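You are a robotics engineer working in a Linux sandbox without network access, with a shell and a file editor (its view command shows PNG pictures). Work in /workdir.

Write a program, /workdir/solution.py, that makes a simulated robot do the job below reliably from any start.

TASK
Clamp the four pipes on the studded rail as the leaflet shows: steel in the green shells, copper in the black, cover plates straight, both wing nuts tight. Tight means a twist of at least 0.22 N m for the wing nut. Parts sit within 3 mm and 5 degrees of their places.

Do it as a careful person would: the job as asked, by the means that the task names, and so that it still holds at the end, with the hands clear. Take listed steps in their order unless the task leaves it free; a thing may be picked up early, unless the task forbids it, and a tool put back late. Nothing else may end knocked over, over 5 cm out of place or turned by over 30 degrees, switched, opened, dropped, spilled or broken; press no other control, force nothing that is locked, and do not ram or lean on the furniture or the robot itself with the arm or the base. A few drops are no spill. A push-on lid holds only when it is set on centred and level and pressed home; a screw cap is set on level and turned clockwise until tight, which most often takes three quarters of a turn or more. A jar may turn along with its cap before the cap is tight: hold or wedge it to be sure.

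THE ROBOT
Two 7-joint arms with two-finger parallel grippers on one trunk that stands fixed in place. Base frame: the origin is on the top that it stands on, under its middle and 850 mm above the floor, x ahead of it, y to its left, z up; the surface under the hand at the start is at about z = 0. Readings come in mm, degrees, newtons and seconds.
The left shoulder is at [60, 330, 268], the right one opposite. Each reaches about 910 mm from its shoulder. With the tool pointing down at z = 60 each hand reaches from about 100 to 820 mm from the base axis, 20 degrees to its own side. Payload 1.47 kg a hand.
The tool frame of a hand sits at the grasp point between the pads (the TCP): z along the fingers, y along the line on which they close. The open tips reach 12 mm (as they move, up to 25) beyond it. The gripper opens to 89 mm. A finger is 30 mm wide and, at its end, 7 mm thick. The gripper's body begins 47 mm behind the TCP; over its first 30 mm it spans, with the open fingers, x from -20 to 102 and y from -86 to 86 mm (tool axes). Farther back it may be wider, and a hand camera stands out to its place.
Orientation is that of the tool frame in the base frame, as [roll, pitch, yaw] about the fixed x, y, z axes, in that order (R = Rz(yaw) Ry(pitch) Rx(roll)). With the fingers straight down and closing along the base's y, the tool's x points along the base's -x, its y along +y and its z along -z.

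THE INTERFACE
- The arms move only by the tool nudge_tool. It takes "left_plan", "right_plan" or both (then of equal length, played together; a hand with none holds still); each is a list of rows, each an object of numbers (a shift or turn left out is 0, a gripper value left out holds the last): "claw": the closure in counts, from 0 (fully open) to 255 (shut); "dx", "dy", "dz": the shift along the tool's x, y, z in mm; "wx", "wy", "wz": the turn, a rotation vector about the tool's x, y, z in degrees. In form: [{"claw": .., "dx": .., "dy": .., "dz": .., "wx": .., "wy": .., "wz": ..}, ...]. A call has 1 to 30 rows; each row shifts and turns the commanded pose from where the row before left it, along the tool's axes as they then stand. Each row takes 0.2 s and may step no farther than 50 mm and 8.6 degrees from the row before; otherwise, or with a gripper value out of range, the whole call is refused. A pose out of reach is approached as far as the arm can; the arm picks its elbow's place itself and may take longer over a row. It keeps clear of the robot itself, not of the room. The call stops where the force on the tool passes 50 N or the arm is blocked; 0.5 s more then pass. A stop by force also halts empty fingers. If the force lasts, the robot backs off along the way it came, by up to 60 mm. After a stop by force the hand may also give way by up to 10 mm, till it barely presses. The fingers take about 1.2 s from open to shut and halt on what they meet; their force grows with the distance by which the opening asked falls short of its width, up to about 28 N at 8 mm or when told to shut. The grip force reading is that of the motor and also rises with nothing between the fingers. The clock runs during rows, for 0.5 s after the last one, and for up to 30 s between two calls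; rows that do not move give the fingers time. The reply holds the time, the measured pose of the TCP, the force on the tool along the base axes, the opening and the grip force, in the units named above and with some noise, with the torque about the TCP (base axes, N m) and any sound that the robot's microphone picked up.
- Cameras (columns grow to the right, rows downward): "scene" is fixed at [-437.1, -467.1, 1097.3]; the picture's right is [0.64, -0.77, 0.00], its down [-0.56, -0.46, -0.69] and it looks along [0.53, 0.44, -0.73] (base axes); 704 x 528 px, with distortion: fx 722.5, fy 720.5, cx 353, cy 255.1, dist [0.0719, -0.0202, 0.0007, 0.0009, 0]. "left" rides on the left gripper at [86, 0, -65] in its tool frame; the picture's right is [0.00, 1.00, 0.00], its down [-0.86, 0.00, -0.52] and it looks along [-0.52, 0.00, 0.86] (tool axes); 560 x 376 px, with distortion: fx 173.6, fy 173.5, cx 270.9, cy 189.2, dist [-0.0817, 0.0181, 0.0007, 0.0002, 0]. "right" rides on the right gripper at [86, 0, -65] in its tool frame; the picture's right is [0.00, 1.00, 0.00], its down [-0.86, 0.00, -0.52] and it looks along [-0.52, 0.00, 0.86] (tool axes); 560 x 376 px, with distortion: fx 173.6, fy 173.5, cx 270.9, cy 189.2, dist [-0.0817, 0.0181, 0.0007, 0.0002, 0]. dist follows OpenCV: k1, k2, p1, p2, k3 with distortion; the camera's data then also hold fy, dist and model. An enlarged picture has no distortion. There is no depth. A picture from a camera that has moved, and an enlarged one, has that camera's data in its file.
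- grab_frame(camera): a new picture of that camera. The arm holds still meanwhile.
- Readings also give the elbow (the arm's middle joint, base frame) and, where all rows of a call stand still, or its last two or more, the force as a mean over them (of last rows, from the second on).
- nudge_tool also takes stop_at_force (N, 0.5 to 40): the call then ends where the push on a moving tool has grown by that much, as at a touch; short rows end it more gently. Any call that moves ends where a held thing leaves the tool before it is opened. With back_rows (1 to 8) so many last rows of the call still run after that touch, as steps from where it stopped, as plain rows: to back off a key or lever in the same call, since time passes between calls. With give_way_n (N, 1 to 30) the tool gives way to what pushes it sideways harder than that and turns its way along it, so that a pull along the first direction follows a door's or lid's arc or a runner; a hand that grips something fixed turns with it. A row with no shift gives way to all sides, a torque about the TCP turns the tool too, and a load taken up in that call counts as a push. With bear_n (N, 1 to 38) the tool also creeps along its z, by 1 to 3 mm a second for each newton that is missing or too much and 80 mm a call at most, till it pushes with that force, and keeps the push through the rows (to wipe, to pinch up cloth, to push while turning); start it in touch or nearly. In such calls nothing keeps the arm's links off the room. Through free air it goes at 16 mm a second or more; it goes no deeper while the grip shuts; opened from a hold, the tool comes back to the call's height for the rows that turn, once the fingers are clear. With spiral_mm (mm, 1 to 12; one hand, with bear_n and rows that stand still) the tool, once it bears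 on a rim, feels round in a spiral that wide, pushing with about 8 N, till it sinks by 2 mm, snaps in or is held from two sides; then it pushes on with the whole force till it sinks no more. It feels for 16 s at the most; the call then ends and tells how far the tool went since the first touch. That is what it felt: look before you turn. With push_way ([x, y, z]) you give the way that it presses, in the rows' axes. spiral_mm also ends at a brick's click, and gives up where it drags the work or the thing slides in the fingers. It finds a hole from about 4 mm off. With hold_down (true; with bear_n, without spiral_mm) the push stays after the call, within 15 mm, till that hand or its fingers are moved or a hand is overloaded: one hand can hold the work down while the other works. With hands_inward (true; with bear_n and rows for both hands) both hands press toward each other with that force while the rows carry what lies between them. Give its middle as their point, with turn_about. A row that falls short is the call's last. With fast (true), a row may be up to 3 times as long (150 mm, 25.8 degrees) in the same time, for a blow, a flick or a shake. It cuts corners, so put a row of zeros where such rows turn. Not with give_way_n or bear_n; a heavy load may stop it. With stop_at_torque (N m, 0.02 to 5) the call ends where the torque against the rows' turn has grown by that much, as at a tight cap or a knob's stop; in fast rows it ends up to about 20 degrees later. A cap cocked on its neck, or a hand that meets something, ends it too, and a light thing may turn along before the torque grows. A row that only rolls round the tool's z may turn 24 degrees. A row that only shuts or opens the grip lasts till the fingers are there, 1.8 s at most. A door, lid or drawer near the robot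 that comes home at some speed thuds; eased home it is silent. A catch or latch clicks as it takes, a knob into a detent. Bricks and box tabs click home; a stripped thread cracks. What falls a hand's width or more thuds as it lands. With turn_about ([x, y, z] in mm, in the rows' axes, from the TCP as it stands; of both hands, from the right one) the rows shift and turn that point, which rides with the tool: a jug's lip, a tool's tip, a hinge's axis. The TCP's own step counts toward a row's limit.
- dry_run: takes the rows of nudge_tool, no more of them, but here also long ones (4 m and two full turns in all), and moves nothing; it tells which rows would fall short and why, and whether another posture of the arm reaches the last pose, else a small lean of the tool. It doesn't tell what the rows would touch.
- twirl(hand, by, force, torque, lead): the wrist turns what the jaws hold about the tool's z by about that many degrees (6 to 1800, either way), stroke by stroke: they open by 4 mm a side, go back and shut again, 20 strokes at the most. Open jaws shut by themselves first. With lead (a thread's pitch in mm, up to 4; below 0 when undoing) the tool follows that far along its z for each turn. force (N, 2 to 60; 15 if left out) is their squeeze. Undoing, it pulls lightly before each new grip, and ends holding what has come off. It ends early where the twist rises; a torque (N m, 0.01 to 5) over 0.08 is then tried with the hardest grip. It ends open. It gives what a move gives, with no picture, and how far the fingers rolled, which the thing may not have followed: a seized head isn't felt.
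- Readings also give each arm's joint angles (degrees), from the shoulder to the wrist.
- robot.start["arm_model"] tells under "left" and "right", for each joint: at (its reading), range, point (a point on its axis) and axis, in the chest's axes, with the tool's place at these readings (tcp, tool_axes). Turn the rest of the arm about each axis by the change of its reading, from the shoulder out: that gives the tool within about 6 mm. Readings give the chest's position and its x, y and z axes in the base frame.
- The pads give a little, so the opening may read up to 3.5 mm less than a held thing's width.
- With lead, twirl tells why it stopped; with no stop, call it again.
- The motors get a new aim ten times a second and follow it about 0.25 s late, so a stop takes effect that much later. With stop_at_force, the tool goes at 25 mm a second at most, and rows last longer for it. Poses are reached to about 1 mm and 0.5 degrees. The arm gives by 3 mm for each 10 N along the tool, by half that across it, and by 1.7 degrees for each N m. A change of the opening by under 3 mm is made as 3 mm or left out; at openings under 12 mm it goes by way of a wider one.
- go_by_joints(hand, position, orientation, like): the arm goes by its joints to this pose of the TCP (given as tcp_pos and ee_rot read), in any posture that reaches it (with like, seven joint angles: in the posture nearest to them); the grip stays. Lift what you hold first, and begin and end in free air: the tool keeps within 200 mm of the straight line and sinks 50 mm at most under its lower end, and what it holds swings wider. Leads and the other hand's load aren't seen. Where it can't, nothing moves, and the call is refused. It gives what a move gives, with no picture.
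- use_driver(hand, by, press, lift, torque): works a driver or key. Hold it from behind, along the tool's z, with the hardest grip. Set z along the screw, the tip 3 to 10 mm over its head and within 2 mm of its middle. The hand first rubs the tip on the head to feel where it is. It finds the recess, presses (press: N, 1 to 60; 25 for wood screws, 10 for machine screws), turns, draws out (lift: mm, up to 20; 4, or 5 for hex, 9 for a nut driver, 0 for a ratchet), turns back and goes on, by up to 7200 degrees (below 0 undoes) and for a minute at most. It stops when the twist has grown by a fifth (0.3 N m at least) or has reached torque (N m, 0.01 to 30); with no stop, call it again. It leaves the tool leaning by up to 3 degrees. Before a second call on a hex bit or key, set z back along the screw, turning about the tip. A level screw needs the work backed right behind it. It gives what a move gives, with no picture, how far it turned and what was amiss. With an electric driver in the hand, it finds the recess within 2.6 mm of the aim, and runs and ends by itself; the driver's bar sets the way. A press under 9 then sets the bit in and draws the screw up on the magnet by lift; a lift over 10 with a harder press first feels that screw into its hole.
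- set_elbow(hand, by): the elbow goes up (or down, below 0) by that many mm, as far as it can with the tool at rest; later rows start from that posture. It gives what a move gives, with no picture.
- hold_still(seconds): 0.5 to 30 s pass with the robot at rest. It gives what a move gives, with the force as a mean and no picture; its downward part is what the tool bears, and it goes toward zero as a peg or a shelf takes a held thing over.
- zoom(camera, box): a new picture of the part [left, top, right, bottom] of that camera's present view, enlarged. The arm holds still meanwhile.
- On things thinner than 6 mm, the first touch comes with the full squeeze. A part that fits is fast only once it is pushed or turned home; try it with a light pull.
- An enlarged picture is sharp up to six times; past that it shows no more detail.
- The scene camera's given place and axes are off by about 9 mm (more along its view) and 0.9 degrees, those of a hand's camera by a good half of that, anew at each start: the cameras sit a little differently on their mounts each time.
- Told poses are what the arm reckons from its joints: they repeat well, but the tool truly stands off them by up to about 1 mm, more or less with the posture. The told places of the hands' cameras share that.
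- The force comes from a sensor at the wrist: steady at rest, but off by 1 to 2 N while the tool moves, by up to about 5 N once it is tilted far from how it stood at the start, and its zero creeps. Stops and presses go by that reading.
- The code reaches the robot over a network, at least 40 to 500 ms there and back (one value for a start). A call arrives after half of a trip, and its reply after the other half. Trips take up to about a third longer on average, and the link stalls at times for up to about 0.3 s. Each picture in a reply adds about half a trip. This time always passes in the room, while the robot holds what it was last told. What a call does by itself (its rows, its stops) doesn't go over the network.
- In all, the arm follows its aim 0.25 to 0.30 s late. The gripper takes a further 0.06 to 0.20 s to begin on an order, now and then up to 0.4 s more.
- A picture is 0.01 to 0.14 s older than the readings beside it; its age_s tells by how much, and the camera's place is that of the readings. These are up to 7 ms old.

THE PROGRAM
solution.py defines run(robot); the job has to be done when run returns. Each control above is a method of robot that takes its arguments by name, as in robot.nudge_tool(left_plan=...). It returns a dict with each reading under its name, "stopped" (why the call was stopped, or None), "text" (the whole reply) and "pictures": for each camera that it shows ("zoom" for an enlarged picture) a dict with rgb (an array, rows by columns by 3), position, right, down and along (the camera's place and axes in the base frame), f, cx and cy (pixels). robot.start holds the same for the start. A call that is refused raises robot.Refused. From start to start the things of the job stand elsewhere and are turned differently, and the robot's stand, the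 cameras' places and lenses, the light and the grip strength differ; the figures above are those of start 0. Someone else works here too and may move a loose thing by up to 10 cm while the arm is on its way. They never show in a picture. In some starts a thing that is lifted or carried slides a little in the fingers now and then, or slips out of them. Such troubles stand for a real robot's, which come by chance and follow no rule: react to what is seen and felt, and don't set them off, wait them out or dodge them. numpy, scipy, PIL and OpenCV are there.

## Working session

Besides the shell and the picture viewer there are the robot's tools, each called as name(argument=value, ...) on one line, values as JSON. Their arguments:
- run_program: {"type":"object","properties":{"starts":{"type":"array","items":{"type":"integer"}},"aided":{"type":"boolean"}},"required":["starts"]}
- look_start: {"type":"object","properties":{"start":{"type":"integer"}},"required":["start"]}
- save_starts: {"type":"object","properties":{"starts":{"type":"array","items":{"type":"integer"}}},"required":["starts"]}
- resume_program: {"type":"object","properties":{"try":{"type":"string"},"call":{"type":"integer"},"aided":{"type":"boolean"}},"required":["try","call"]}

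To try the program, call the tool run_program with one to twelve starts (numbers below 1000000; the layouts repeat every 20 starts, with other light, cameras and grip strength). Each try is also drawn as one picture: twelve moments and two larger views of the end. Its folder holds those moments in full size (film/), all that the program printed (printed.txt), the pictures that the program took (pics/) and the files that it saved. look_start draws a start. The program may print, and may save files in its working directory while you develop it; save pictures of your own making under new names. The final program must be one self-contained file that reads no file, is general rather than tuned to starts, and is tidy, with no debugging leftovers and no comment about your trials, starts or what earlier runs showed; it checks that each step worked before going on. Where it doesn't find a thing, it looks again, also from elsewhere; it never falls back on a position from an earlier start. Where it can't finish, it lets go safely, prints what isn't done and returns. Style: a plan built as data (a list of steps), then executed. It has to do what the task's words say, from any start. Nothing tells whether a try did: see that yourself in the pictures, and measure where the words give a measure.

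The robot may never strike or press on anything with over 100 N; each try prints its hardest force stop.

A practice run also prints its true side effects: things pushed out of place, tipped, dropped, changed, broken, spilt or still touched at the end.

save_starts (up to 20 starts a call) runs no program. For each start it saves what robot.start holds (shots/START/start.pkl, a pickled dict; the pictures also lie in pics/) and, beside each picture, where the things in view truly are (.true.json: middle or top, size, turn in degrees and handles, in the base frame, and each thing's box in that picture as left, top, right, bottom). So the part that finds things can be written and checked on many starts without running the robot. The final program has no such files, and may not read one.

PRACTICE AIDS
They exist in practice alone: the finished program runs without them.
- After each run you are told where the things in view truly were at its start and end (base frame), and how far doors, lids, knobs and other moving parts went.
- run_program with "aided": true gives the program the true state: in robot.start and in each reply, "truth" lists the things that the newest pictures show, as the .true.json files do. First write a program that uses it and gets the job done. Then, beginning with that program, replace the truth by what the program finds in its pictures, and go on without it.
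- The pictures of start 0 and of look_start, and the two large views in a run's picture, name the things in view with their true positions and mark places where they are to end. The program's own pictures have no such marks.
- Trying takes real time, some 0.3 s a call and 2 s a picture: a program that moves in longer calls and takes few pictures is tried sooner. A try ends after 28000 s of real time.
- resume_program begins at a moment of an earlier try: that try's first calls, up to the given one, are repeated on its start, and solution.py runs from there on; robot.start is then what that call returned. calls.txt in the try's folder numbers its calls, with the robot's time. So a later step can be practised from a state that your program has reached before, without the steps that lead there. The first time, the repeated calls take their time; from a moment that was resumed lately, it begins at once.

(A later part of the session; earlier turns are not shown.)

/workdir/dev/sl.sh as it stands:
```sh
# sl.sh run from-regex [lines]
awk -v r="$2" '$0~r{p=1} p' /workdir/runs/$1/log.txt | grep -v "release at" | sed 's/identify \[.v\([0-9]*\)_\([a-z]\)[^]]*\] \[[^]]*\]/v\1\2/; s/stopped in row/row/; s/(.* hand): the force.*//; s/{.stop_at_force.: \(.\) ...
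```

run_program(starts=[141,142,146,147,149,153,156,159,150,151,152,154], aided=true)

```text
start 141: the program ran to its end; ended at 1425 s after 687 calls; force stops 0; side effects: none; picture: runs/040_start141/film.png
truly, at the start (base frame, mm): green clamp shell middle [117.0, 170.0, 18.0], turned -42.0 degrees; green clamp shell middle [190.0, -100.0, 21.0], turned -90.0 degrees; green clamp shell middle [190.0, -170.0, 21.0], turned -90.0 degrees; green clamp shell middle [190.0, -240.0, 21.0], turned -90.0 degrees; steel pipe middle [290.0, 395.0, 32.0], turned 0.0 degrees; steel pipe middle [290.0, 451.0, 32.0], turned 0.0 degrees; black clamp shell middle [291.0, -30.0, 19.0], turned -90.0 degrees; black clamp shell middle [312.0, -95.0, 19.0], turned -17.0 degrees; black clamp shell middle [291.0, -170.0, 19.0], turned -90.0 degrees; black clamp shell middle [291.0, -240.0, 19.0], turned -90.0 degrees; copper pipe middle [290.0, 504.0, 29.0], turned 0.0 degrees; copper pipe middle [290.0, 554.0, 29.0], turned 0.0 degrees; cover plate middle [390.0, -115.0, 24.0], turned -90.0 degrees; cover plate middle [390.0, -180.0, 24.0], turned -90.0 degrees; wing nut middle [485.0, -136.0, 20.0], turned 23.0 degrees; wing nut middle [368.0, -286.0, 9.0], turned -138.0 degrees
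truly, at the end (base frame, mm): green clamp shell middle [235.0, 89.0, 125.0], turned -91.0 degrees; green clamp shell middle [236.0, 213.0, 125.0], turned -91.0 degrees; green clamp shell middle [235.0, 89.0, 143.0], turned -91.0 degrees; green clamp shell middle [236.0, 214.0, 143.0], turned -91.0 degrees; steel pipe middle [259.0, 150.0, 134.0], turned 89.0 degrees; steel pipe middle [211.0, 152.0, 134.0], turned -91.0 degrees; black clamp shell middle [235.0, 88.0, 159.0], turned 90.0 degrees; black clamp shell middle [236.0, 213.0, 159.0], turned 90.0 degrees; black clamp shell middle [235.0, 89.0, 174.0], turned -90.0 degrees; black clamp shell middle [236.0, 213.0, 174.0], turned -90.0 degrees; copper pipe middle [255.0, 150.0, 166.0], turned -90.0 degrees; copper pipe middle [215.0, 152.0, 166.0], turned -90.0 degrees; cover plate middle [235.0, 89.0, 183.0], turned 90.0 degrees; cover plate middle [236.0, 213.0, 183.0], turned -90.0 degrees; wing nut middle [235.0, 213.0, 196.0], turned -43.0 degrees; wing nut middle [235.0, 89.0, 196.0], turned -42.0 degrees
958 wing nut tight on the left stud: the thread did not take

start 142: the program ran to its end; ended at 920 s after 551 calls; force stops 0; side effects: none; picture: runs/040_start142/film.png
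truly, at the start (base frame, mm): green clamp shell middle [109.0, 222.0, 17.0], turned -91.0 degrees; green clamp shell middle [244.0, 90.0, 21.0], turned -63.0 degrees; green clamp shell middle [190.0, -70.0, 21.0], turned -90.0 degrees; green clamp shell middle [190.0, -140.0, 21.0], turned -90.0 degrees; steel pipe middle [290.0, 495.0, 32.0], turned 0.0 degrees; steel pipe middle [290.0, 551.0, 32.0], turned 0.0 degrees; black clamp shell middle [114.0, 64.0, 15.0], turned -92.0 degrees; black clamp shell middle [143.0, 120.0, 19.0], turned -93.0 degrees; black clamp shell middle [291.0, -70.0, 19.0], turned -90.0 degrees; black clamp shell middle [291.0, -140.0, 19.0], turned -90.0 degrees; copper pipe middle [290.0, 604.0, 29.0], turned 0.0 degrees; copper pipe middle [290.0, 654.0, 29.0], turned 0.0 degrees; cover plate middle [390.0, -15.0, 24.0], turned -90.0 degrees; cover plate middle [390.0, -80.0, 24.0], turned -90.0 degrees; wing nut middle [465.0, -185.0, 10.0], turned 100.0 degrees; wing nut middle [488.0, -51.0, 20.0], turned 3.0 degrees
truly, at the end (base frame, mm): green clamp shell middle [235.0, 188.0, 125.0], turned -90.0 degrees; green clamp shell middle [235.0, 312.0, 125.0], turned 90.0 degrees; green clamp shell middle [235.0, 188.0, 143.0], turned 90.0 degrees; green clamp shell middle [235.0, 312.0, 143.0], turned -90.0 degrees; steel pipe middle [259.0, 250.0, 134.0], turned -90.0 degrees; steel pipe middle [211.0, 250.0, 134.0], turned -90.0 degrees; black clamp shell middle [236.0, 187.0, 159.0], turned -90.0 degrees; black clamp shell middle [236.0, 313.0, 159.0], turned -90.0 degrees; black clamp shell middle [291.0, -70.0, 19.0], turned -90.0 degrees; black clamp shell middle [291.0, -140.0, 19.0], turned -90.0 degrees; copper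 pipe middle [256.0, 250.0, 166.0], turned -90.0 degrees; copper pipe middle [279.0, 762.0, 9.0], turned 10.0 degrees; cover plate middle [390.0, -15.0, 24.0], turned -90.0 degrees; cover plate middle [390.0, -80.0, 24.0], turned -90.0 degrees; wing nut middle [465.0, -185.0, 10.0], turned 100.0 degrees; wing nut middle [488.0, -51.0, 20.0], turned 3.0 degrees
101 green shell, grooves up, on the left stud: the fingers did not get hold of the green shell
356 black shell, grooves up, on the left stud: the fingers did not get hold of the black shell
358 black shell, grooves up, on the left stud: the black shell is not where it was
632 near copper pipe: the copper pipe slipped out of the fingers
696 near copper pipe: no copper pipe is to be found
769 near copper pipe: no copper pipe is to be found
842 near copper pipe: no copper pipe is to be found
916 near copper pipe: no copper pipe is to be found
916 Stopped: no copper pipe is to be found. Not done: near copper pipe; black shell, grooves down, on the left stud; black shell, grooves down, on the right stud; cover plate on the left stud; cover plate on the right stud; wing nut tight on the left stud; wing nut tight on the right stud.

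start 146: the program ran to its end; ended at 1055 s after 555 calls; force stops 0; side effects: none; picture: runs/040_start146/film.png
truly, at the start (base frame, mm): green clamp shell middle [170.0, 237.0, 19.0], turned 108.0 degrees; green clamp shell middle [258.0, 2.0, 21.0], turned 173.0 degrees; green clamp shell middle [240.0, -120.0, 21.0], turned -90.0 degrees; green clamp shell middle [240.0, -190.0, 21.0], turned -90.0 degrees; steel pipe middle [340.0, 445.0, 32.0], turned 0.0 degrees; steel pipe middle [340.0, 501.0, 32.0], turned 0.0 degrees; black clamp shell middle [341.0, 20.0, 19.0], turned -90.0 degrees; black clamp shell middle [423.0, -233.0, 17.0], turned -55.0 degrees; black clamp shell middle [341.0, -120.0, 19.0], turned -90.0 degrees; black clamp shell middle [341.0, -190.0, 19.0], turned -90.0 degrees; copper pipe middle [340.0, 554.0, 29.0], turned 0.0 degrees; copper pipe middle [340.0, 604.0, 29.0], turned 0.0 degrees; cover plate middle [440.0, -65.0, 24.0], turned -90.0 degrees; cover plate middle [440.0, -130.0, 24.0], turned -90.0 degrees; wing nut middle [541.0, -216.0, 20.0], turned -61.0 degrees; wing nut middle [552.0, -156.0, 20.0], turned 152.0 degrees
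truly, at the end (base frame, mm): green clamp shell middle [285.0, 137.0, 125.0], turned -90.0 degrees; green clamp shell middle [285.0, 262.0, 125.0], turned -90.0 degrees; green clamp shell middle [285.0, 137.0, 143.0], turned -90.0 degrees; green clamp shell middle [285.0, 262.0, 143.0], turned 90.0 degrees; steel pipe middle [309.0, 199.0, 134.0], turned -90.0 degrees; steel pipe middle [261.0, 200.0, 134.0], turned -90.0 degrees; black clamp shell middle [286.0, 138.0, 159.0], turned 90.0 degrees; black clamp shell middle [286.0, 262.0, 159.0], turned -90.0 degrees; black clamp shell middle [286.0, 138.0, 174.0], turned -90.0 degrees; black clamp shell middle [286.0, 262.0, 174.0], turned -90.0 degrees; copper pipe middle [306.0, 200.0, 166.0], turned -90.0 degrees; copper pipe middle [266.0, 200.0, 166.0], turned -90.0 degrees; cover plate middle [285.0, 138.0, 183.0], turned 90.0 degrees; cover plate middle [286.0, 262.0, 183.0], turned -90.0 degrees; wing nut middle [285.0, 262.0, 196.0], turned -44.0 degrees; wing nut middle [285.0, 138.0, 196.0], turned -43.0 degrees

start 147: the program ran to its end; ended at 1059 s after 558 calls; force stops 0; side effects: none; picture: runs/040_start147/film.png
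truly, at the start (base frame, mm): green clamp shell middle [169.0, -104.0, 18.0], turned -47.0 degrees; green clamp shell middle [240.0, -200.0, 21.0], turned -90.0 degrees; green clamp shell middle [240.0, -270.0, 21.0], turned -90.0 degrees; green clamp shell middle [240.0, -340.0, 21.0], turned -90.0 degrees; steel pipe middle [340.0, 295.0, 32.0], turned 0.0 degrees; steel pipe middle [340.0, 351.0, 32.0], turned 0.0 degrees; black clamp shell middle [546.0, -245.0, 19.0], turned 19.0 degrees; black clamp shell middle [171.0, 40.0, 17.0], turned -77.0 degrees; black clamp shell middle [341.0, -270.0, 19.0], turned -90.0 degrees; black clamp shell middle [341.0, -340.0, 19.0], turned -90.0 degrees; copper pipe middle [340.0, 404.0, 29.0], turned 0.0 degrees; copper pipe middle [340.0, 454.0, 29.0], turned 0.0 degrees; cover plate middle [440.0, -215.0, 24.0], turned -90.0 degrees; cover plate middle [440.0, -280.0, 24.0], turned -90.0 degrees; wing nut middle [318.0, -214.0, 20.0], turned 49.0 degrees; wing nut middle [504.0, -176.0, 20.0], turned 178.0 degrees
truly, at the end (base frame, mm): green clamp shell middle [285.0, -12.0, 125.0], turned 90.0 degrees; green clamp shell middle [285.0, 113.0, 125.0], turned 90.0 degrees; green clamp shell middle [285.0, -12.0, 143.0], turned -90.0 degrees; green clamp shell middle [285.0, 113.0, 143.0], turned -90.0 degrees; steel pipe middle [309.0, 52.0, 134.0], turned 90.0 degrees; steel pipe middle [261.0, 51.0, 134.0], turned -90.0 degrees; black clamp shell middle [285.0, 113.0, 159.0], turned -90.0 degrees; black clamp shell middle [285.0, -12.0, 159.0], turned -90.0 degrees; black clamp shell middle [285.0, -11.0, 174.0], turned -90.0 degrees; black clamp shell middle [285.0, 113.0, 174.0], turned -90.0 degrees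; copper pipe middle [305.0, 50.0, 166.0], turned -90.0 degrees; copper pipe middle [265.0, 50.0, 166.0], turned -90.0 degrees; cover plate middle [284.0, -12.0, 183.0], turned -91.0 degrees; cover plate middle [286.0, 113.0, 183.0], turned -90.0 degrees; wing nut middle [285.0, 112.0, 196.0], turned 135.0 degrees; wing nut middle [285.0, -12.0, 196.0], turned -40.0 degrees
364 black shell, grooves up, on the right stud: the black shell is not where it was
376 black shell, grooves up, on the right stud: the black shell needs another grip

start 149: the program ran to its end; ended at 1736 s after 1099 calls; force stops 0; side effects: none; picture: runs/040_start149/film.png
truly, at the start (base frame, mm): green clamp shell middle [167.0, 2.0, 15.0], turned 0.0 degrees; green clamp shell middle [201.0, -125.0, 21.0], turned -70.0 degrees; green clamp shell middle [240.0, -220.0, 21.0], turned -90.0 degrees; green clamp shell middle [240.0, -290.0, 21.0], turned -90.0 degrees; steel pipe middle [340.0, 345.0, 32.0], turned 0.0 degrees; steel pipe middle [340.0, 401.0, 32.0], turned 0.0 degrees; black clamp shell middle [319.0, -63.0, 19.0], turned -36.0 degrees; black clamp shell middle [522.0, -139.0, 19.0], turned 58.0 degrees; black clamp shell middle [341.0, -220.0, 19.0], turned -90.0 degrees; black clamp shell middle [341.0, -290.0, 19.0], turned -90.0 degrees; copper pipe middle [340.0, 454.0, 29.0], turned 0.0 degrees; copper pipe middle [340.0, 504.0, 29.0], turned 0.0 degrees; cover plate middle [440.0, -165.0, 24.0], turned -90.0 degrees; cover plate middle [440.0, -230.0, 24.0], turned -90.0 degrees; wing nut middle [318.0, -145.0, 20.0], turned 18.0 degrees; wing nut middle [565.0, -233.0, 20.0], turned 88.0 degrees
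truly, at the end (base frame, mm): green clamp shell middle [285.0, 38.0, 125.0], turned -90.0 degrees; green clamp shell middle [285.0, 162.0, 125.0], turned 90.0 degrees; green clamp shell middle [285.0, 38.0, 143.0], turned -90.0 degrees; green clamp shell middle [285.0, 163.0, 143.0], turned -90.0 degrees; steel pipe middle [309.0, 99.0, 134.0], turned -90.0 degrees; steel pipe middle [261.0, 99.0, 134.0], turned -90.0 degrees; black clamp shell middle [285.0, 38.0, 159.0], turned -90.0 degrees; black clamp shell middle [286.0, 163.0, 159.0], turned 90.0 degrees; black clamp shell middle [285.0, 39.0, 174.0], turned -90.0 degrees; black clamp shell middle [286.0, 163.0, 174.0], turned -90.0 degrees; copper pipe middle [305.0, 100.0, 166.0], turned -90.0 degrees; copper pipe middle [265.0, 100.0, 166.0], turned -90.0 degrees; cover plate middle [285.0, 39.0, 184.0], turned 89.0 degrees; cover plate middle [285.0, 163.0, 183.0], turned 90.0 degrees; wing nut middle [277.0, -704.0, 8.0], turned 179.0 degrees; wing nut middle [285.0, 162.0, 196.0], turned -43.0 degrees
107 green shell, grooves up, on the left stud: the green shell slipped out of the fingers
549 cover plate on the left stud: the cover plate slipped out of the fingers
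702 wing nut tight on the left stud: the wing nut slipped out of the fingers
1326 wing nut tight on the right stud: no wing nut is to be found
1456 wing nut tight on the right stud: no wing nut is to be found
1593 wing nut tight on the right stud: no wing nut is to be found
1728 wing nut tight on the right stud: no wing nut is to be found
1728 Stopped: no wing nut is to be found. Not done: wing nut tight on the right stud.

start 153: the program ran to its end; ended at 1289 s after 664 calls; force stops 0; side effects: none; picture: runs/040_start153/film.png
truly, at the start (base frame, mm): green clamp shell middle [278.0, -32.0, 21.0], turned 85.0 degrees; green clamp shell middle [240.0, -150.0, 21.0], turned -90.0 degrees; green clamp shell middle [240.0, -220.0, 21.0], turned -90.0 degrees; green clamp shell middle [240.0, -290.0, 21.0], turned -90.0 degrees; steel pipe middle [340.0, 345.0, 32.0], turned 0.0 degrees; steel pipe middle [340.0, 401.0, 32.0], turned 0.0 degrees; black clamp shell middle [341.0, -80.0, 19.0], turned -90.0 degrees; black clamp shell middle [550.0, -154.0, 19.0], turned 11.0 degrees; black clamp shell middle [341.0, -220.0, 19.0], turned -90.0 degrees; black clamp shell middle [341.0, -290.0, 19.0], turned -90.0 degrees; copper pipe middle [340.0, 454.0, 29.0], turned 0.0 degrees; copper pipe middle [340.0, 504.0, 29.0], turned 0.0 degrees; cover plate middle [440.0, -165.0, 24.0], turned -90.0 degrees; cover plate middle [440.0, -230.0, 24.0], turned -90.0 degrees; wing nut middle [541.0, -294.0, 20.0], turned -117.0 degrees; wing nut middle [471.0, -345.0, 7.0], turned 44.0 degrees
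truly, at the end (base frame, mm): green clamp shell middle [285.0, 38.0, 125.0], turned 90.0 degrees; green clamp shell middle [285.0, 162.0, 125.0], turned 90.0 degrees; green clamp shell middle [285.0, 38.0, 143.0], turned 90.0 degrees; green clamp shell middle [285.0, 162.0, 143.0], turned -90.0 degrees; steel pipe middle [309.0, 99.0, 134.0], turned -90.0 degrees; steel pipe middle [261.0, 98.0, 134.0], turned -90.0 degrees; black clamp shell middle [284.0, 163.0, 159.0], turned 90.0 degrees; black clamp shell middle [284.0, 38.0, 159.0], turned -90.0 degrees; black clamp shell middle [284.0, 38.0, 174.0], turned -90.0 degrees; black clamp shell middle [284.0, 162.0, 174.0], turned -90.0 degrees; copper pipe middle [304.0, 98.0, 166.0], turned -90.0 degrees; copper pipe middle [264.0, 97.0, 166.0], turned -90.0 degrees; cover plate middle [285.0, 38.0, 183.0], turned -90.0 degrees; cover plate middle [285.0, 163.0, 183.0], turned -90.0 degrees; wing nut middle [285.0, 162.0, 196.0], turned -44.0 degrees; wing nut middle [284.0, 38.0, 196.0], turned -42.0 degrees
306 green shell, grooves down, on the left stud: the fingers did not get hold of the green shell
313 green shell, grooves down, on the left stud: the green shell is not where it was
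380 green shell, grooves down, on the right stud: the left arm finds no free way

start 156: the program ran to its end; ended at 579 s after 312 calls; force stops 0; side effects: none; picture: runs/040_start156/film.png
truly, at the start (base frame, mm): green clamp shell middle [270.0, -13.0, 21.0], turned -40.0 degrees; green clamp shell middle [190.0, -100.0, 21.0], turned -90.0 degrees; green clamp shell middle [190.0, -170.0, 21.0], turned -90.0 degrees; green clamp shell middle [190.0, -240.0, 21.0], turned -90.0 degrees; steel pipe middle [290.0, 395.0, 32.0], turned 0.0 degrees; steel pipe middle [290.0, 451.0, 32.0], turned 0.0 degrees; black clamp shell middle [315.0, 115.0, 19.0], turned -1.0 degrees; black clamp shell middle [477.0, -226.0, 19.0], turned -37.0 degrees; black clamp shell middle [291.0, -170.0, 19.0], turned -90.0 degrees; black clamp shell middle [291.0, -240.0, 19.0], turned -90.0 degrees; copper pipe middle [290.0, 504.0, 29.0], turned 0.0 degrees; copper pipe middle [290.0, 554.0, 29.0], turned 0.0 degrees; cover plate middle [390.0, -115.0, 24.0], turned -90.0 degrees; cover plate middle [390.0, -180.0, 24.0], turned -90.0 degrees; wing nut middle [298.0, -282.0, 9.0], turned -166.0 degrees; wing nut middle [517.0, -91.0, 20.0], turned -117.0 degrees
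truly, at the end (base frame, mm): green clamp shell middle [234.0, 88.0, 125.0], turned -90.0 degrees; green clamp shell middle [235.0, 212.0, 125.0], turned -90.0 degrees; green clamp shell middle [234.0, 88.0, 143.0], turned -90.0 degrees; green clamp shell middle [235.0, 213.0, 143.0], turned -90.0 degrees; steel pipe middle [258.0, 149.0, 134.0], turned 90.0 degrees; steel pipe middle [210.0, 150.0, 134.0], turned -90.0 degrees; black clamp shell middle [315.0, 115.0, 19.0], turned -1.0 degrees; black clamp shell middle [235.0, 212.0, 159.0], turned -90.0 degrees; black clamp shell middle [235.0, 212.0, 174.0], turned -90.0 degrees; black clamp shell middle [235.0, 87.0, 159.0], turned 90.0 degrees; copper pipe middle [255.0, 150.0, 166.0], turned -90.0 degrees; copper pipe middle [215.0, 149.0, 166.0], turned -90.0 degrees; cover plate middle [390.0, -115.0, 24.0], turned -90.0 degrees; cover plate middle [390.0, -180.0, 24.0], turned -90.0 degrees; wing nut middle [298.0, -282.0, 9.0], turned -166.0 degrees; wing nut middle [517.0, -91.0, 20.0], turned -117.0 degrees
543 black shell, grooves down, on the right stud: no black shell can be taken
560 black shell, grooves down, on the right stud: no black shell can be taken
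566 black shell, grooves down, on the right stud: no black shell can be taken
570 black shell, grooves down, on the right stud: no black shell can be taken
570 Stopped: no black shell can be taken. Not done: black shell, grooves down, on the right stud; cover plate on the left stud; cover plate on the right stud; wing nut tight on the left stud; wing nut tight on the right stud.

start 159: the program ran to its end; ended at 1135 s after 629 calls; force stops 0; side effects: none; picture: runs/040_start159/film.png
truly, at the start (base frame, mm): green clamp shell middle [132.0, 8.0, 21.0], turned -102.0 degrees; green clamp shell middle [147.0, -88.0, 21.0], turned 59.0 degrees; green clamp shell middle [190.0, -170.0, 21.0], turned -90.0 degrees; green clamp shell middle [190.0, -240.0, 21.0], turned -90.0 degrees; steel pipe middle [290.0, 395.0, 32.0], turned 0.0 degrees; steel pipe middle [290.0, 451.0, 32.0], turned 0.0 degrees; black clamp shell middle [149.0, 196.0, 19.0], turned -14.0 degrees; black clamp shell middle [491.0, -86.0, 19.0], turned 108.0 degrees; black clamp shell middle [291.0, -170.0, 19.0], turned -90.0 degrees; black clamp shell middle [291.0, -240.0, 19.0], turned -90.0 degrees; copper pipe middle [290.0, 504.0, 29.0], turned 0.0 degrees; copper pipe middle [290.0, 554.0, 29.0], turned 0.0 degrees; cover plate middle [390.0, -115.0, 24.0], turned -90.0 degrees; cover plate middle [390.0, -180.0, 24.0], turned -90.0 degrees; wing nut middle [273.0, -101.0, 20.0], turned 52.0 degrees; wing nut middle [510.0, -157.0, 20.0], turned 82.0 degrees
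truly, at the end (base frame, mm): green clamp shell middle [235.0, 88.0, 125.0], turned -90.0 degrees; green clamp shell middle [235.0, 213.0, 125.0], turned 90.0 degrees; green clamp shell middle [235.0, 88.0, 143.0], turned -90.0 degrees; green clamp shell middle [235.0, 212.0, 143.0], turned -90.0 degrees; steel pipe middle [259.0, 150.0, 134.0], turned 90.0 degrees; steel pipe middle [211.0, 150.0, 134.0], turned -90.0 degrees; black clamp shell middle [235.0, 88.0, 159.0], turned -90.0 degrees; black clamp shell middle [236.0, 212.0, 159.0], turned 90.0 degrees; black clamp shell middle [235.0, 88.0, 174.0], turned -90.0 degrees; black clamp shell middle [236.0, 213.0, 174.0], turned -90.0 degrees; copper pipe middle [255.0, 150.0, 166.0], turned -90.0 degrees; copper pipe middle [215.0, 150.0, 166.0], turned -90.0 degrees; cover plate middle [235.0, 88.0, 183.0], turned 89.0 degrees; cover plate middle [235.0, 213.0, 183.0], turned -91.0 degrees; wing nut middle [235.0, 88.0, 196.0], turned -47.0 degrees; wing nut middle [235.0, 212.0, 196.0], turned -44.0 degrees
567 black shell, grooves down, on the right stud: the black shell needs another grip

start 150: the program ran to its end; ended at 1147 s after 555 calls; force stops 0; side effects: none; picture: runs/040_start150/film.png
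truly, at the start (base frame, mm): green clamp shell middle [228.0, -66.0, 21.0], turned -14.0 degrees; green clamp shell middle [183.0, 40.0, 21.0], turned 30.0 degrees; green clamp shell middle [240.0, -170.0, 21.0], turned -90.0 degrees; green clamp shell middle [240.0, -240.0, 21.0], turned -90.0 degrees; steel pipe middle [340.0, 395.0, 32.0], turned 0.0 degrees; steel pipe middle [340.0, 451.0, 32.0], turned 0.0 degrees; black clamp shell middle [157.0, 182.0, 7.0], turned -177.0 degrees; black clamp shell middle [406.0, -256.0, 19.0], turned 180.0 degrees; black clamp shell middle [341.0, -170.0, 19.0], turned -90.0 degrees; black clamp shell middle [341.0, -240.0, 19.0], turned -90.0 degrees; copper pipe middle [340.0, 504.0, 29.0], turned 0.0 degrees; copper pipe middle [340.0, 554.0, 29.0], turned 0.0 degrees; cover plate middle [440.0, -115.0, 24.0], turned -90.0 degrees; cover plate middle [440.0, -180.0, 24.0], turned -90.0 degrees; wing nut middle [262.0, -289.0, 8.0], turned 47.0 degrees; wing nut middle [545.0, -204.0, 20.0], turned 143.0 degrees
truly, at the end (base frame, mm): green clamp shell middle [285.0, 212.0, 125.0], turned 90.0 degrees; green clamp shell middle [285.0, 88.0, 125.0], turned -90.0 degrees; green clamp shell middle [285.0, 88.0, 143.0], turned -90.0 degrees; green clamp shell middle [285.0, 212.0, 143.0], turned -90.0 degrees; steel pipe middle [309.0, 149.0, 134.0], turned -90.0 degrees; steel pipe middle [261.0, 150.0, 134.0], turned -90.0 degrees; black clamp shell middle [285.0, 88.0, 159.0], turned 90.0 degrees; black clamp shell middle [286.0, 213.0, 159.0], turned -90.0 degrees; black clamp shell middle [285.0, 88.0, 174.0], turned -90.0 degrees; black clamp shell middle [286.0, 213.0, 174.0], turned -90.0 degrees; copper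 pipe middle [305.0, 150.0, 166.0], turned -90.0 degrees; copper pipe middle [265.0, 150.0, 166.0], turned -90.0 degrees; cover plate middle [285.0, 89.0, 183.0], turned 90.0 degrees; cover plate middle [286.0, 213.0, 183.0], turned -90.0 degrees; wing nut middle [285.0, 88.0, 196.0], turned -47.0 degrees; wing nut middle [285.0, 212.0, 196.0], turned 136.0 degrees
106 green shell, grooves up, on the left stud: the green shell needs another grip

start 151: the program ran to its end; ended at 1140 s after 602 calls; force stops 0; side effects: none; picture: runs/040_start151/film.png
truly, at the start (base frame, mm): green clamp shell middle [146.0, -23.0, 21.0], turned 143.0 degrees; green clamp shell middle [135.0, 77.0, 21.0], turned 8.0 degrees; green clamp shell middle [190.0, -170.0, 21.0], turned -90.0 degrees; green clamp shell middle [190.0, -240.0, 21.0], turned -90.0 degrees; steel pipe middle [290.0, 395.0, 32.0], turned 0.0 degrees; steel pipe middle [290.0, 451.0, 32.0], turned 0.0 degrees; black clamp shell middle [291.0, -30.0, 19.0], turned -90.0 degrees; black clamp shell middle [383.0, -270.0, 19.0], turned 16.0 degrees; black clamp shell middle [291.0, -170.0, 19.0], turned -90.0 degrees; black clamp shell middle [291.0, -240.0, 19.0], turned -90.0 degrees; copper pipe middle [290.0, 504.0, 29.0], turned 0.0 degrees; copper pipe middle [290.0, 554.0, 29.0], turned 0.0 degrees; cover plate middle [390.0, -115.0, 24.0], turned -90.0 degrees; cover plate middle [390.0, -180.0, 24.0], turned -90.0 degrees; wing nut middle [480.0, -134.0, 20.0], turned -141.0 degrees; wing nut middle [115.0, -151.0, 8.0], turned -56.0 degrees
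truly, at the end (base frame, mm): green clamp shell middle [235.0, 212.0, 125.0], turned -90.0 degrees; green clamp shell middle [234.0, 88.0, 125.0], turned 90.0 degrees; green clamp shell middle [234.0, 88.0, 143.0], turned -90.0 degrees; green clamp shell middle [235.0, 213.0, 143.0], turned -90.0 degrees; steel pipe middle [259.0, 150.0, 134.0], turned 90.0 degrees; steel pipe middle [211.0, 152.0, 134.0], turned -90.0 degrees; black clamp shell middle [235.0, 88.0, 159.0], turned 90.0 degrees; black clamp shell middle [235.0, 213.0, 159.0], turned -90.0 degrees; black clamp shell middle [235.0, 88.0, 174.0], turned -90.0 degrees; black clamp shell middle [235.0, 212.0, 174.0], turned -90.0 degrees; copper pipe middle [255.0, 149.0, 166.0], turned -90.0 degrees; copper pipe middle [215.0, 150.0, 166.0], turned -90.0 degrees; cover plate middle [235.0, 88.0, 183.0], turned 90.0 degrees; cover plate middle [235.0, 213.0, 183.0], turned -91.0 degrees; wing nut middle [235.0, 88.0, 196.0], turned 50.0 degrees; wing nut middle [235.0, 212.0, 196.0], turned -44.0 degrees
670 wing nut tight on the left stud: the right arm finds no free way
670 wing nut tight on the left stud: the right arm finds no free way
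670 wing nut tight on the left stud: the right arm finds no free way

start 152: the program ran to its end; ended at 1182 s after 669 calls; force stops 0; side effects: none; picture: runs/040_start152/film.png
truly, at the start (base frame, mm): green clamp shell middle [240.0, -130.0, 21.0], turned -90.0 degrees; green clamp shell middle [157.0, -230.0, 9.0], turned 177.0 degrees; green clamp shell middle [240.0, -270.0, 21.0], turned -90.0 degrees; green clamp shell middle [240.0, -340.0, 21.0], turned -90.0 degrees; steel pipe middle [340.0, 295.0, 32.0], turned 0.0 degrees; steel pipe middle [340.0, 351.0, 32.0], turned 0.0 degrees; black clamp shell middle [236.0, -196.0, 19.0], turned -87.0 degrees; black clamp shell middle [505.0, -387.0, 16.0], turned -176.0 degrees; black clamp shell middle [341.0, -270.0, 19.0], turned -90.0 degrees; black clamp shell middle [341.0, -340.0, 19.0], turned -90.0 degrees; copper pipe middle [340.0, 404.0, 29.0], turned 0.0 degrees; copper pipe middle [340.0, 454.0, 29.0], turned 0.0 degrees; cover plate middle [440.0, -215.0, 24.0], turned -90.0 degrees; cover plate middle [440.0, -280.0, 24.0], turned -90.0 degrees; wing nut middle [547.0, -237.0, 20.0], turned -99.0 degrees; wing nut middle [554.0, -318.0, 20.0], turned 116.0 degrees
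truly, at the end (base frame, mm): green clamp shell middle [284.0, 112.0, 125.0], turned -90.0 degrees; green clamp shell middle [284.0, -12.0, 125.0], turned 90.0 degrees; green clamp shell middle [284.0, 113.0, 143.0], turned -90.0 degrees; green clamp shell middle [284.0, -12.0, 143.0], turned -90.0 degrees; steel pipe middle [308.0, 50.0, 134.0], turned 90.0 degrees; steel pipe middle [260.0, 51.0, 134.0], turned -90.0 degrees; black clamp shell middle [285.0, -12.0, 159.0], turned -90.0 degrees; black clamp shell middle [285.0, 113.0, 159.0], turned 90.0 degrees; black clamp shell middle [285.0, -11.0, 174.0], turned -90.0 degrees; black clamp shell middle [285.0, 113.0, 174.0], turned -90.0 degrees; copper pipe middle [305.0, 50.0, 166.0], turned 90.0 degrees; copper pipe middle [265.0, 50.0, 166.0], turned 90.0 degrees; cover plate middle [284.0, -12.0, 183.0], turned 89.0 degrees; cover plate middle [284.0, 113.0, 183.0], turned 90.0 degrees; wing nut middle [285.0, -12.0, 196.0], turned 136.0 degrees; wing nut middle [285.0, 112.0, 196.0], turned 137.0 degrees
98 green shell, grooves up, on the left stud: the green shell slipped out of the fingers
119 green shell, grooves up, on the left stud: the green shell needs another grip
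247 green shell, grooves up, on the right stud: the green shell is not where it was
356 green shell, grooves down, on the left stud: the green shell needs another grip
395 green shell, grooves down, on the right stud: the green shell needs another grip
401 green shell, grooves down, on the right stud: the green shell needs another grip
412 green shell, grooves down, on the right stud: the green shell needs another grip
708 cover plate on the right stud: the cover plate slipped out of the fingers

start 154: the program ran to its end; ended at 1916 s after 1159 calls; force stops 0; side effects: pc nut0 is still touched; picture: runs/040_start154/film.png
truly, at the start (base frame, mm): green clamp shell middle [202.0, 36.0, 21.0], turned -31.0 degrees; green clamp shell middle [114.0, 86.0, 9.0], turned 180.0 degrees; green clamp shell middle [190.0, -70.0, 21.0], turned -90.0 degrees; green clamp shell middle [190.0, -140.0, 21.0], turned -90.0 degrees; steel pipe middle [290.0, 495.0, 32.0], turned 0.0 degrees; steel pipe middle [290.0, 551.0, 32.0], turned 0.0 degrees; black clamp shell middle [291.0, 70.0, 19.0], turned -90.0 degrees; black clamp shell middle [122.0, 219.0, 17.0], turned 148.0 degrees; black clamp shell middle [291.0, -70.0, 19.0], turned -90.0 degrees; black clamp shell middle [291.0, -140.0, 19.0], turned -90.0 degrees; copper pipe middle [290.0, 604.0, 29.0], turned 0.0 degrees; copper pipe middle [290.0, 654.0, 29.0], turned 0.0 degrees; cover plate middle [390.0, -15.0, 24.0], turned -90.0 degrees; cover plate middle [390.0, -80.0, 24.0], turned -90.0 degrees; wing nut middle [482.0, -63.0, 20.0], turned -14.0 degrees; wing nut middle [283.0, -4.0, 20.0], turned 144.0 degrees
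truly, at the end (base frame, mm): green clamp shell middle [236.0, 312.0, 125.0], turned 90.0 degrees; green clamp shell middle [235.0, 188.0, 125.0], turned -90.0 degrees; green clamp shell middle [235.0, 188.0, 143.0], turned 90.0 degrees; green clamp shell middle [236.0, 312.0, 143.0], turned -90.0 degrees; steel pipe middle [259.0, 250.0, 134.0], turned -90.0 degrees; steel pipe middle [211.0, 250.0, 134.0], turned -90.0 degrees; black clamp shell middle [236.0, 313.0, 159.0], turned 90.0 degrees; black clamp shell middle [236.0, 188.0, 159.0], turned -90.0 degrees; black clamp shell middle [236.0, 189.0, 174.0], turned -90.0 degrees; black clamp shell middle [236.0, 312.0, 174.0], turned -90.0 degrees; copper pipe middle [256.0, 250.0, 166.0], turned -90.0 degrees; copper pipe middle [216.0, 250.0, 166.0], turned -90.0 degrees; cover plate middle [235.0, 188.0, 184.0], turned 90.0 degrees; cover plate middle [235.0, 313.0, 183.0], turned -89.0 degrees; wing nut middle [406.0, -476.0, 422.0], turned -23.0 degrees; wing nut middle [235.0, 312.0, 196.0], turned 1.0 degrees
154 green shell, grooves up, on the right stud: the green shell needs another grip
667 wing nut tight on the left stud: the wing nut needs another grip
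687 wing nut tight on the left stud: the wing nut slipped out of the fingers
1507 wing nut tight on the right stud: no wing nut is to be found
1642 wing nut tight on the right stud: no wing nut is to be found
1776 wing nut tight on the right stud: no wing nut is to be found
1908 wing nut tight on the right stud: no wing nut is to be found
1908 Stopped: no wing nut is to be found. Not done: wing nut tight on the right stud.
```

```bash
cd /workdir; echo == 149; bash dev/sl.sh 040_start149 "Done: cover plate on the right" 9; awk '$2>=690 && $2<=706' runs/040_start149/moves.txt | cut -c1-150; echo == 154;  bash dev/sl.sh 040_start154 "Done: cover plate on the right" 12; awk '$2>=675 && $2<=700' runs/040_start154/moves.txt | cut -c1-150; echo == 142; bash dev/sl.sh 040_start142 "Done: far copper" 8;  awk '$2>=622 && $2<=636' runs/040_start142/moves.txt | cut -c1-150
```

```text
== 149
## 640 call 354 Done: cover plate on the right stud
 take 354 wing nut [279.2 -332.9 20 ] right stage w 40.8 o 57 at [0 -7.3 -3.5] lean 0 -> 0 goal [-60.9 -204.7 20 ] tip 90
 v091r -> [278.6 -331.9 20 ] yaw 87.2 up [0 1 0.] q 0.58 err [-1.3 1.3 0 ] (yaw 88.0 tilt 90)
 gap 40.5 force [0.1 0.2 1.2] [-0.5 0 -0.4 0 -0.1 -0 ]
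 in hand 92 [-0 1 -0.5] [0.4 -0.1 0 ] gap 40.5 err [-1.3 0.2 0 ] (yaw 88.0 tilt 90)
REFUSED go_by_joints was refused: it found no way there; nothing moved {'hand': 'right', 'position': [507.237592749548, 96.89340730296135, 405.8168305
REFUSED go_by_joints was refused: it found no way there; nothing moved {'hand': 'right', 'position': [507.237592749548, 96.89340730296135, 405.8168305
 in hand 93 [0 1.2 -0.4] [-0 -0.1 0.3] gap 40.5 err [-0.4 0 1.4] (yaw 136.0 tilt 90)
 v094r -> [-60.2 -204.3 20 ] yaw 135.5 up [0 1 0.] q 0.75 err [-0.1 0.9 0 ] (yaw 136.0 tilt 90)
386 692 r nudge stop_a [ -85.  -37.  101.  134. -130.  -50. -127.] [ 320.4 -155.6   66.2] 57.3 [0.1 0.3 0.6] 0.0 
387 694 r nudge stop_a [ -90.  -38.  108.  136. -125.  -46. -131.] [ 320.4 -155.7   36.4] 57.3 [0.  0.3 0.5] 0.01 
388 696 r nudge [ -90.  -38.  107.  136. -125.  -46. -131.] [ 320.5 -155.4   36.7] 40.5 [0.7 0.1 1.2] 0.01 
390 697 r nudge [ -82.  -36.   98.  134. -132.  -52. -125.] [ 320.4 -155.1   81.6] 40.5 [0.2 0.4 0.4] 0.01 
391 700 r go_by [-114.  -40.   93.  104. -141.  -80. -120.] [ 426.6 -274.1  228.9] 40.5 [-0.3 -0.1  0.4] 0.0 
392 700 r go_by [-114.  -40.   93.  104. -141.  -80. -120.] [ 426.6 -274.1  228.9] 40.5 [-0.3 -0.1  0.4] 0.0 
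393 702 r go_by [-110.  -36.   92.  106. -132.  -69. -120.] [ 481.9 -237.   234.8] 15.6 [ 0.1 -0.1  0.3] 0.0 stopped (right hand): the held thing left
394 702 r go_by [-110.  -36.   92.  106. -132.  -69. -120.] [ 481.9 -237.   234.8] 15.6 [ 0.1 -0.1  0.3] 0.0 stopped (right hand): the held thing left
395 704 r go_by [-88. -28.  77. 110. -99. -35. -66.] [ 621.7 -165.   373.6] 15.6 [-0.1  0.2  1. ] 0.01 
396 704 r go_by [-88. -28.  77. 110. -99. -35. -66.] [ 621.7 -165.   373.6] 15.6 [-0.1  0.2  1. ] 0.01 
397 706 r go_by [-77. -26.  69. 114. -79. -20. -42.] [ 654.6 -187.1  450.5] 15.6 [0.  0.4 1.1] 0.03 
398 706 r go_by [-77. -26.  69. 114. -79. -20. -42.] [ 654.6 -187.1  450.5] 15.6 [0.  0.4 1.1] 0.03 
== 154
## 656 call 339 Done: cover plate on the right stud
 take 339 wing nut [245.3 -313.5 20 ] right stage w 40.8 o 57 at [-0 -7.3 11.5] lean 0 -> 64 goal [-43.1 -385.2 24.9] tip 26
 v089r -> [247.3 -312.2 20 ] yaw -14.0 up [-0 1 0.] q 0.72 err [-0 0.5 0 ] (yaw -14.0 tilt 90)
## 667 call 344 wing nut tight on the left stud: the wing nut needs another grip
 take 344 wing nut [247.3 -312.2 20 ] right stage w 40.8 o 57 at [0 3.7 -7 ] lean 45 -> 19 goal [-43.1 -385.2 24.9] tip 26
 v090r -> [247.5 -313.1 20 ] yaw -13.9 up [-0 1 0.] q 0.41 err [0.2 -0.4 0 ] (yaw -14.0 tilt 90)
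 gap 40.0 force [-1 -1.2 3.4] [-0.4 0 0.7 -0 -0.3 -0 ]
 in hand 91 [-0.2 -6.7 0.5] [0.5 0 -0.6] gap 40.0 err [-0.4 -0.5 -1 ] (yaw -15.0 tilt 90)
## 687 call 352 wing nut tight on the left stud: the wing nut slipped out of the fingers
 v093e -> [97.4 -421.4 22.5] yaw 156.8 up [-0 0 1.] q 0.09 err [49.1 -167.7 2.5] (yaw 144.0 tilt 90)
 v094e -> [163.9 -331.6 29 ] yaw 14.3 up [0 1 0.] q 0.03 err [115.6 -77.8 9 ] (yaw 144.0 tilt 90)
 v095e -> [164.5 -266.3 31.5] yaw 17.5 up [-0 -0 1.] q 0.02 err [116.2 -12.5 11.5] (yaw 144.0 tilt 90)
346 677 r go_by [  35.    8.  -20.  141.   86.   41. -134.] [ 468.2 -116.7   86.3] 56.8 [ 0.3 -0.1 -0.4] 0.04 
348 681 r nudge stop_a [  40.   15.  -22.  138.   93.   41. -138.] [475.1 -93.5  61.7] 56.8 [ 0.3 -0.4 -0.7] 0.06 
349 683 r nudge stop_a [  41.   20.  -20.  134.   98.   41. -140.] [480.2 -72.9  39.9] 56.8 [ 0.3 -0.1 -0.5] 0.05 
350 685 r nudge [  41.   20.  -20.  134.   98.   41. -140.] [480.3 -73.3  41.3] 40.0 [-1.  -1.2  3.4] 0.11 
352 687 r nudge [  42.   12.  -20.  136.   90.   39. -132.] [479.5 -72.7  85.1] 15.6 [ 0.2 -0.3 -1.1] 0.04 
353 691 r go_by [ 34.   4.  -2. 109.   0.  67.   2.] [478.2 -68.5 249.4] 15.6 [ 0.5  0.3 -0.6] 0.0 
358 698 r go_by [ 32.   6.  -6. 110.   1.  64.  85.] [ 507.4 -111.8  227. ] 15.6 [ 0.5  0.3 -0.6] 0.01 
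== 142
## 614 call 288 Done: far copper pipe
 take 288 copper pipe [55.9 404.3 29 ] left FINAL w 18.0 o 34 at [0 0 -7.8] lean 0 -> 0 goal [-20 0 166.4] tip 0
 v076r -> [55 403.6 29 ] yaw 0.3 up [0 0 1.] q 0.64 err [0.2 -0.3 -0 ] (yaw 0.0 tilt 0)
 gap 17.6 force [0.1 0.4 0.4] [-0.1 0 -0.9 0 0.2 0 ]
 in hand 76 [0 0 0.] [0 0 0.] gap 17.6 err [0.2 -0.1 -0 ] (yaw 0.0 tilt 0)
 move 297 {} [0.1 7.4 138.9] turn -0 gap 0 F [-0.1 0 0.5] 2.1s stopped (left hand): the held thing left the tool; the commanded pose 
## 632 call 297 near copper pipe: the copper pipe slipped out of the fingers
 v078e -> [54.8 358.3 29 ] yaw -0.4 up [0 0 1.] q 0.01 err [11 -153.7 20 ] (yaw 10.0 tilt 172)
293 625 l nudge stop_a [ 39. -50. -91. 138. -61.  61. -11.] [290.3 653.9  75.9] 33.9 [0.2 0.  0.4] 0.0 
294 627 l nudge stop_a [ 42. -50. -97. 138. -65.  57.  -9.] [290.3 653.8  45.3] 33.9 [0.2 0.  0.4] 0.01 
295 628 l nudge [ 42. -50. -97. 138. -65.  57.  -9.] [290.3 653.9  45.3] 17.6 [0.1 0.4 0.4] -0.02 
296 630 l nudge [ 37. -50. -88. 138. -59.  63. -11.] [289.7 653.3  90.5] 17.6 [ 0.   0.  -0.8] -0.01 
297 632 l go_by [ 26. -43. -66. 128. -41.  76. -21.] [289.8 660.7 229.4] 0.0 [-0.1  0.   0.5] -0.01 stopped (left hand): the held thing left the tool;
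298 633 l go_by [ 24. -42. -64. 126. -38.  78. -25.] [283.8 662.3 245. ] 0.0 [0.1 0.  0.3] -0.01 
302 636 l go_by [ -2.  -6. -56. 121.  -5.  62.  35.] [288.3 716.7 222.9] 0.0 [-0.1 -0.1  0.6] 0.0 
```

```bash
cd /workdir && echo == 156; grep -n "black" runs/040_start156/log.txt | grep -v "on rail\|rail \[" | sed 's/identify \[.v\([0-9]*\)_\([a-z]\)[^]]*\] /v\1\2/; s/  */ /g; s/\[ /[/g; s/\. / /g' | cut -c1-150 | head -32; ls runs/040_start154/film | tail -5
```

```text
== 156
15: v021e[243 -377 20.] -> [241.9 -376.4 19.2] yaw 52.7 up [-0 0 1.] q 0.69 err [-1.1 0 0.2] (yaw -37.0 tilt 0)
16: v022e[87 -392 20.] -> [55.2 -390.6 19.3] yaw -0.0 up [-0 -0 -1.] q 0.65 err [-1.8 -0.2 0.3] (yaw -90.0 tilt 180)
17: v023e[90 -320 20.] -> [63.5 -320.1 19.2] yaw 0.4 up [-0 -0 -1.] q 0.28 err [6.5 0.4 0.2] (yaw -90.0 tilt 180)
18: v024e[255 -212 20.] -> [249.7 -197.7 19.2] yaw -0.2 up [0 -0 -1.] q -0.08 err [6.7 178.7 0.2] (yaw -37.0 tilt 0)
21: v028e[60 -320 20.] -> [57 -320.3 19.3] yaw -0.1 up [0 -0 -1.] q 0.86 err [0 0.2 0.3] (yaw -90.0 tilt 180)
22: v029e[63 -95 20.] -> [58 -62 27.] yaw -88.9 up [0 1 -0.] q 0.33 err [-23 -26.6 8 ] (yaw -1.0 tilt 0)
93: take 172 black shell [241.9 -376.4 19.2] right FINAL w 30.0 o 46 at [0 0 -2.] lean 0 -> 0 goal [-0.1 62.5 159.2] tip 0
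94: v055r[242 -376 19.] -> [242.8 -376.2 19.2] yaw 52.7 up [0 0 1.] q 0.68 err [-0.3 0.3 0.2] (yaw -37.0 tilt 0)
103:## 342 call 192 Done: black shell, grooves up, on the left stud
104: take 192 black shell [55.2 -390.6 19.3] right stage w 68.0 o 84 at [0 5.6 -8.3] lean 60 -> 30 goal [-59.7 -295.1 27 ] tip 90
105: v059r[55 -391 19.] -> [56.3 -390.2 19.2] yaw -0.2 up [-0 -0 -1.] q 0.81 err [-0.7 0.3 0.2] (yaw -90.0 tilt 180)
112: v062r[-60 -295 27.] -> [-60.6 -295.2 27 ] yaw -0.3 up [0 1 0.] q 0.80 err [-1.6 0.3 -0 ] (yaw -93.0 tilt 90)
113: take 214 black shell [-60.6 -295.2 27 ] left stage w 68.0 o 84 at [0 -3.9 1.1] lean 15 -> 49 goal [-59.6 -385.1 25.1] tip 26
114: v063r[-61 -295 27.] -> [-61 -293.8 27 ] yaw -0.4 up [-0 1 -0.] q 0.67 err [-2.1 1.7 -0 ] (yaw -93.0 tilt 90)
120: v066r[-60 -385 25.] -> [-54.7 -384.8 19.3] yaw 89.8 up [-0 -0 1.] q 0.60 err [-0.7 -0.3 0.3] (yaw 180.0 tilt 0)
121: take 236 black shell [-54.7 -384.8 19.3] left FINAL w 30.0 o 46 at [0 0 -2.] lean 0 -> 0 goal [0.1 -62.5 159.2] tip 0
122: v067r[-55 -385 19.] -> [-54.9 -383.7 19.3] yaw 89.9 up [0 -0 1.] q 0.67 err [-0.9 0.8 0.3] (yaw 180.0 tilt 0)
131:## 454 call 253 Done: black shell, grooves up, on the right stud
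152: take 283 black shell [57 -320.3 19.3] right FINAL w 68.0 o 84 at [0 0 2.] lean 0 -> 0 goal [-0.1 62.5 173.7] tip 180
153: v075r[57 -320 19.] -> [56.8 -320.6 19.2] yaw -0.1 up [-0 0 -1.] q 0.77 err [-0.2 -0.1 0.2] (yaw -90.0 tilt 180)
162:## 543 call 301 Done: black shell, grooves down, on the left stud
163:## 543 call 301 black shell, grooves down, on the right stud: no black shell can be taken
164: v080e[69 37 20.] -> [67.3 11.6 21.9] yaw 89.7 up [-0 -0.16 -0.99] q 0.42 err [-13.7 47.1 2.9] (yaw -1.0 tilt 0)
165:## 560 call 304 black shell, grooves down, on the right stud: no black shell can be taken
166: v082e[72 -8 20.] -> [73.9 -35.1 19.2] yaw 89.8 up [0 0 1.] q 0.37 err [-7.2 0.3 0.2] (yaw -1.0 tilt 0)
167:## 566 call 307 black shell, grooves down, on the right stud: no black shell can be taken
168: v084e[75 4 20.] -> [70.5 -15.8 46 ] yaw 4.8 up [-1 -0 -0.] q 0.33 err [-10.5 19.6 27 ] (yaw -1.0 tilt 0)
169:## 570 call 310 black shell, grooves down, on the right stud: no black shell can be taken
170:## 570 call 310 Stopped: no black shell can be taken Not done: black shell, grooves down, on the right stud; cover plate on the left stud; cover p
07_829s.png
08_1021s.png
09_1329s.png
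10_1636s.png
11_1916s.png
```

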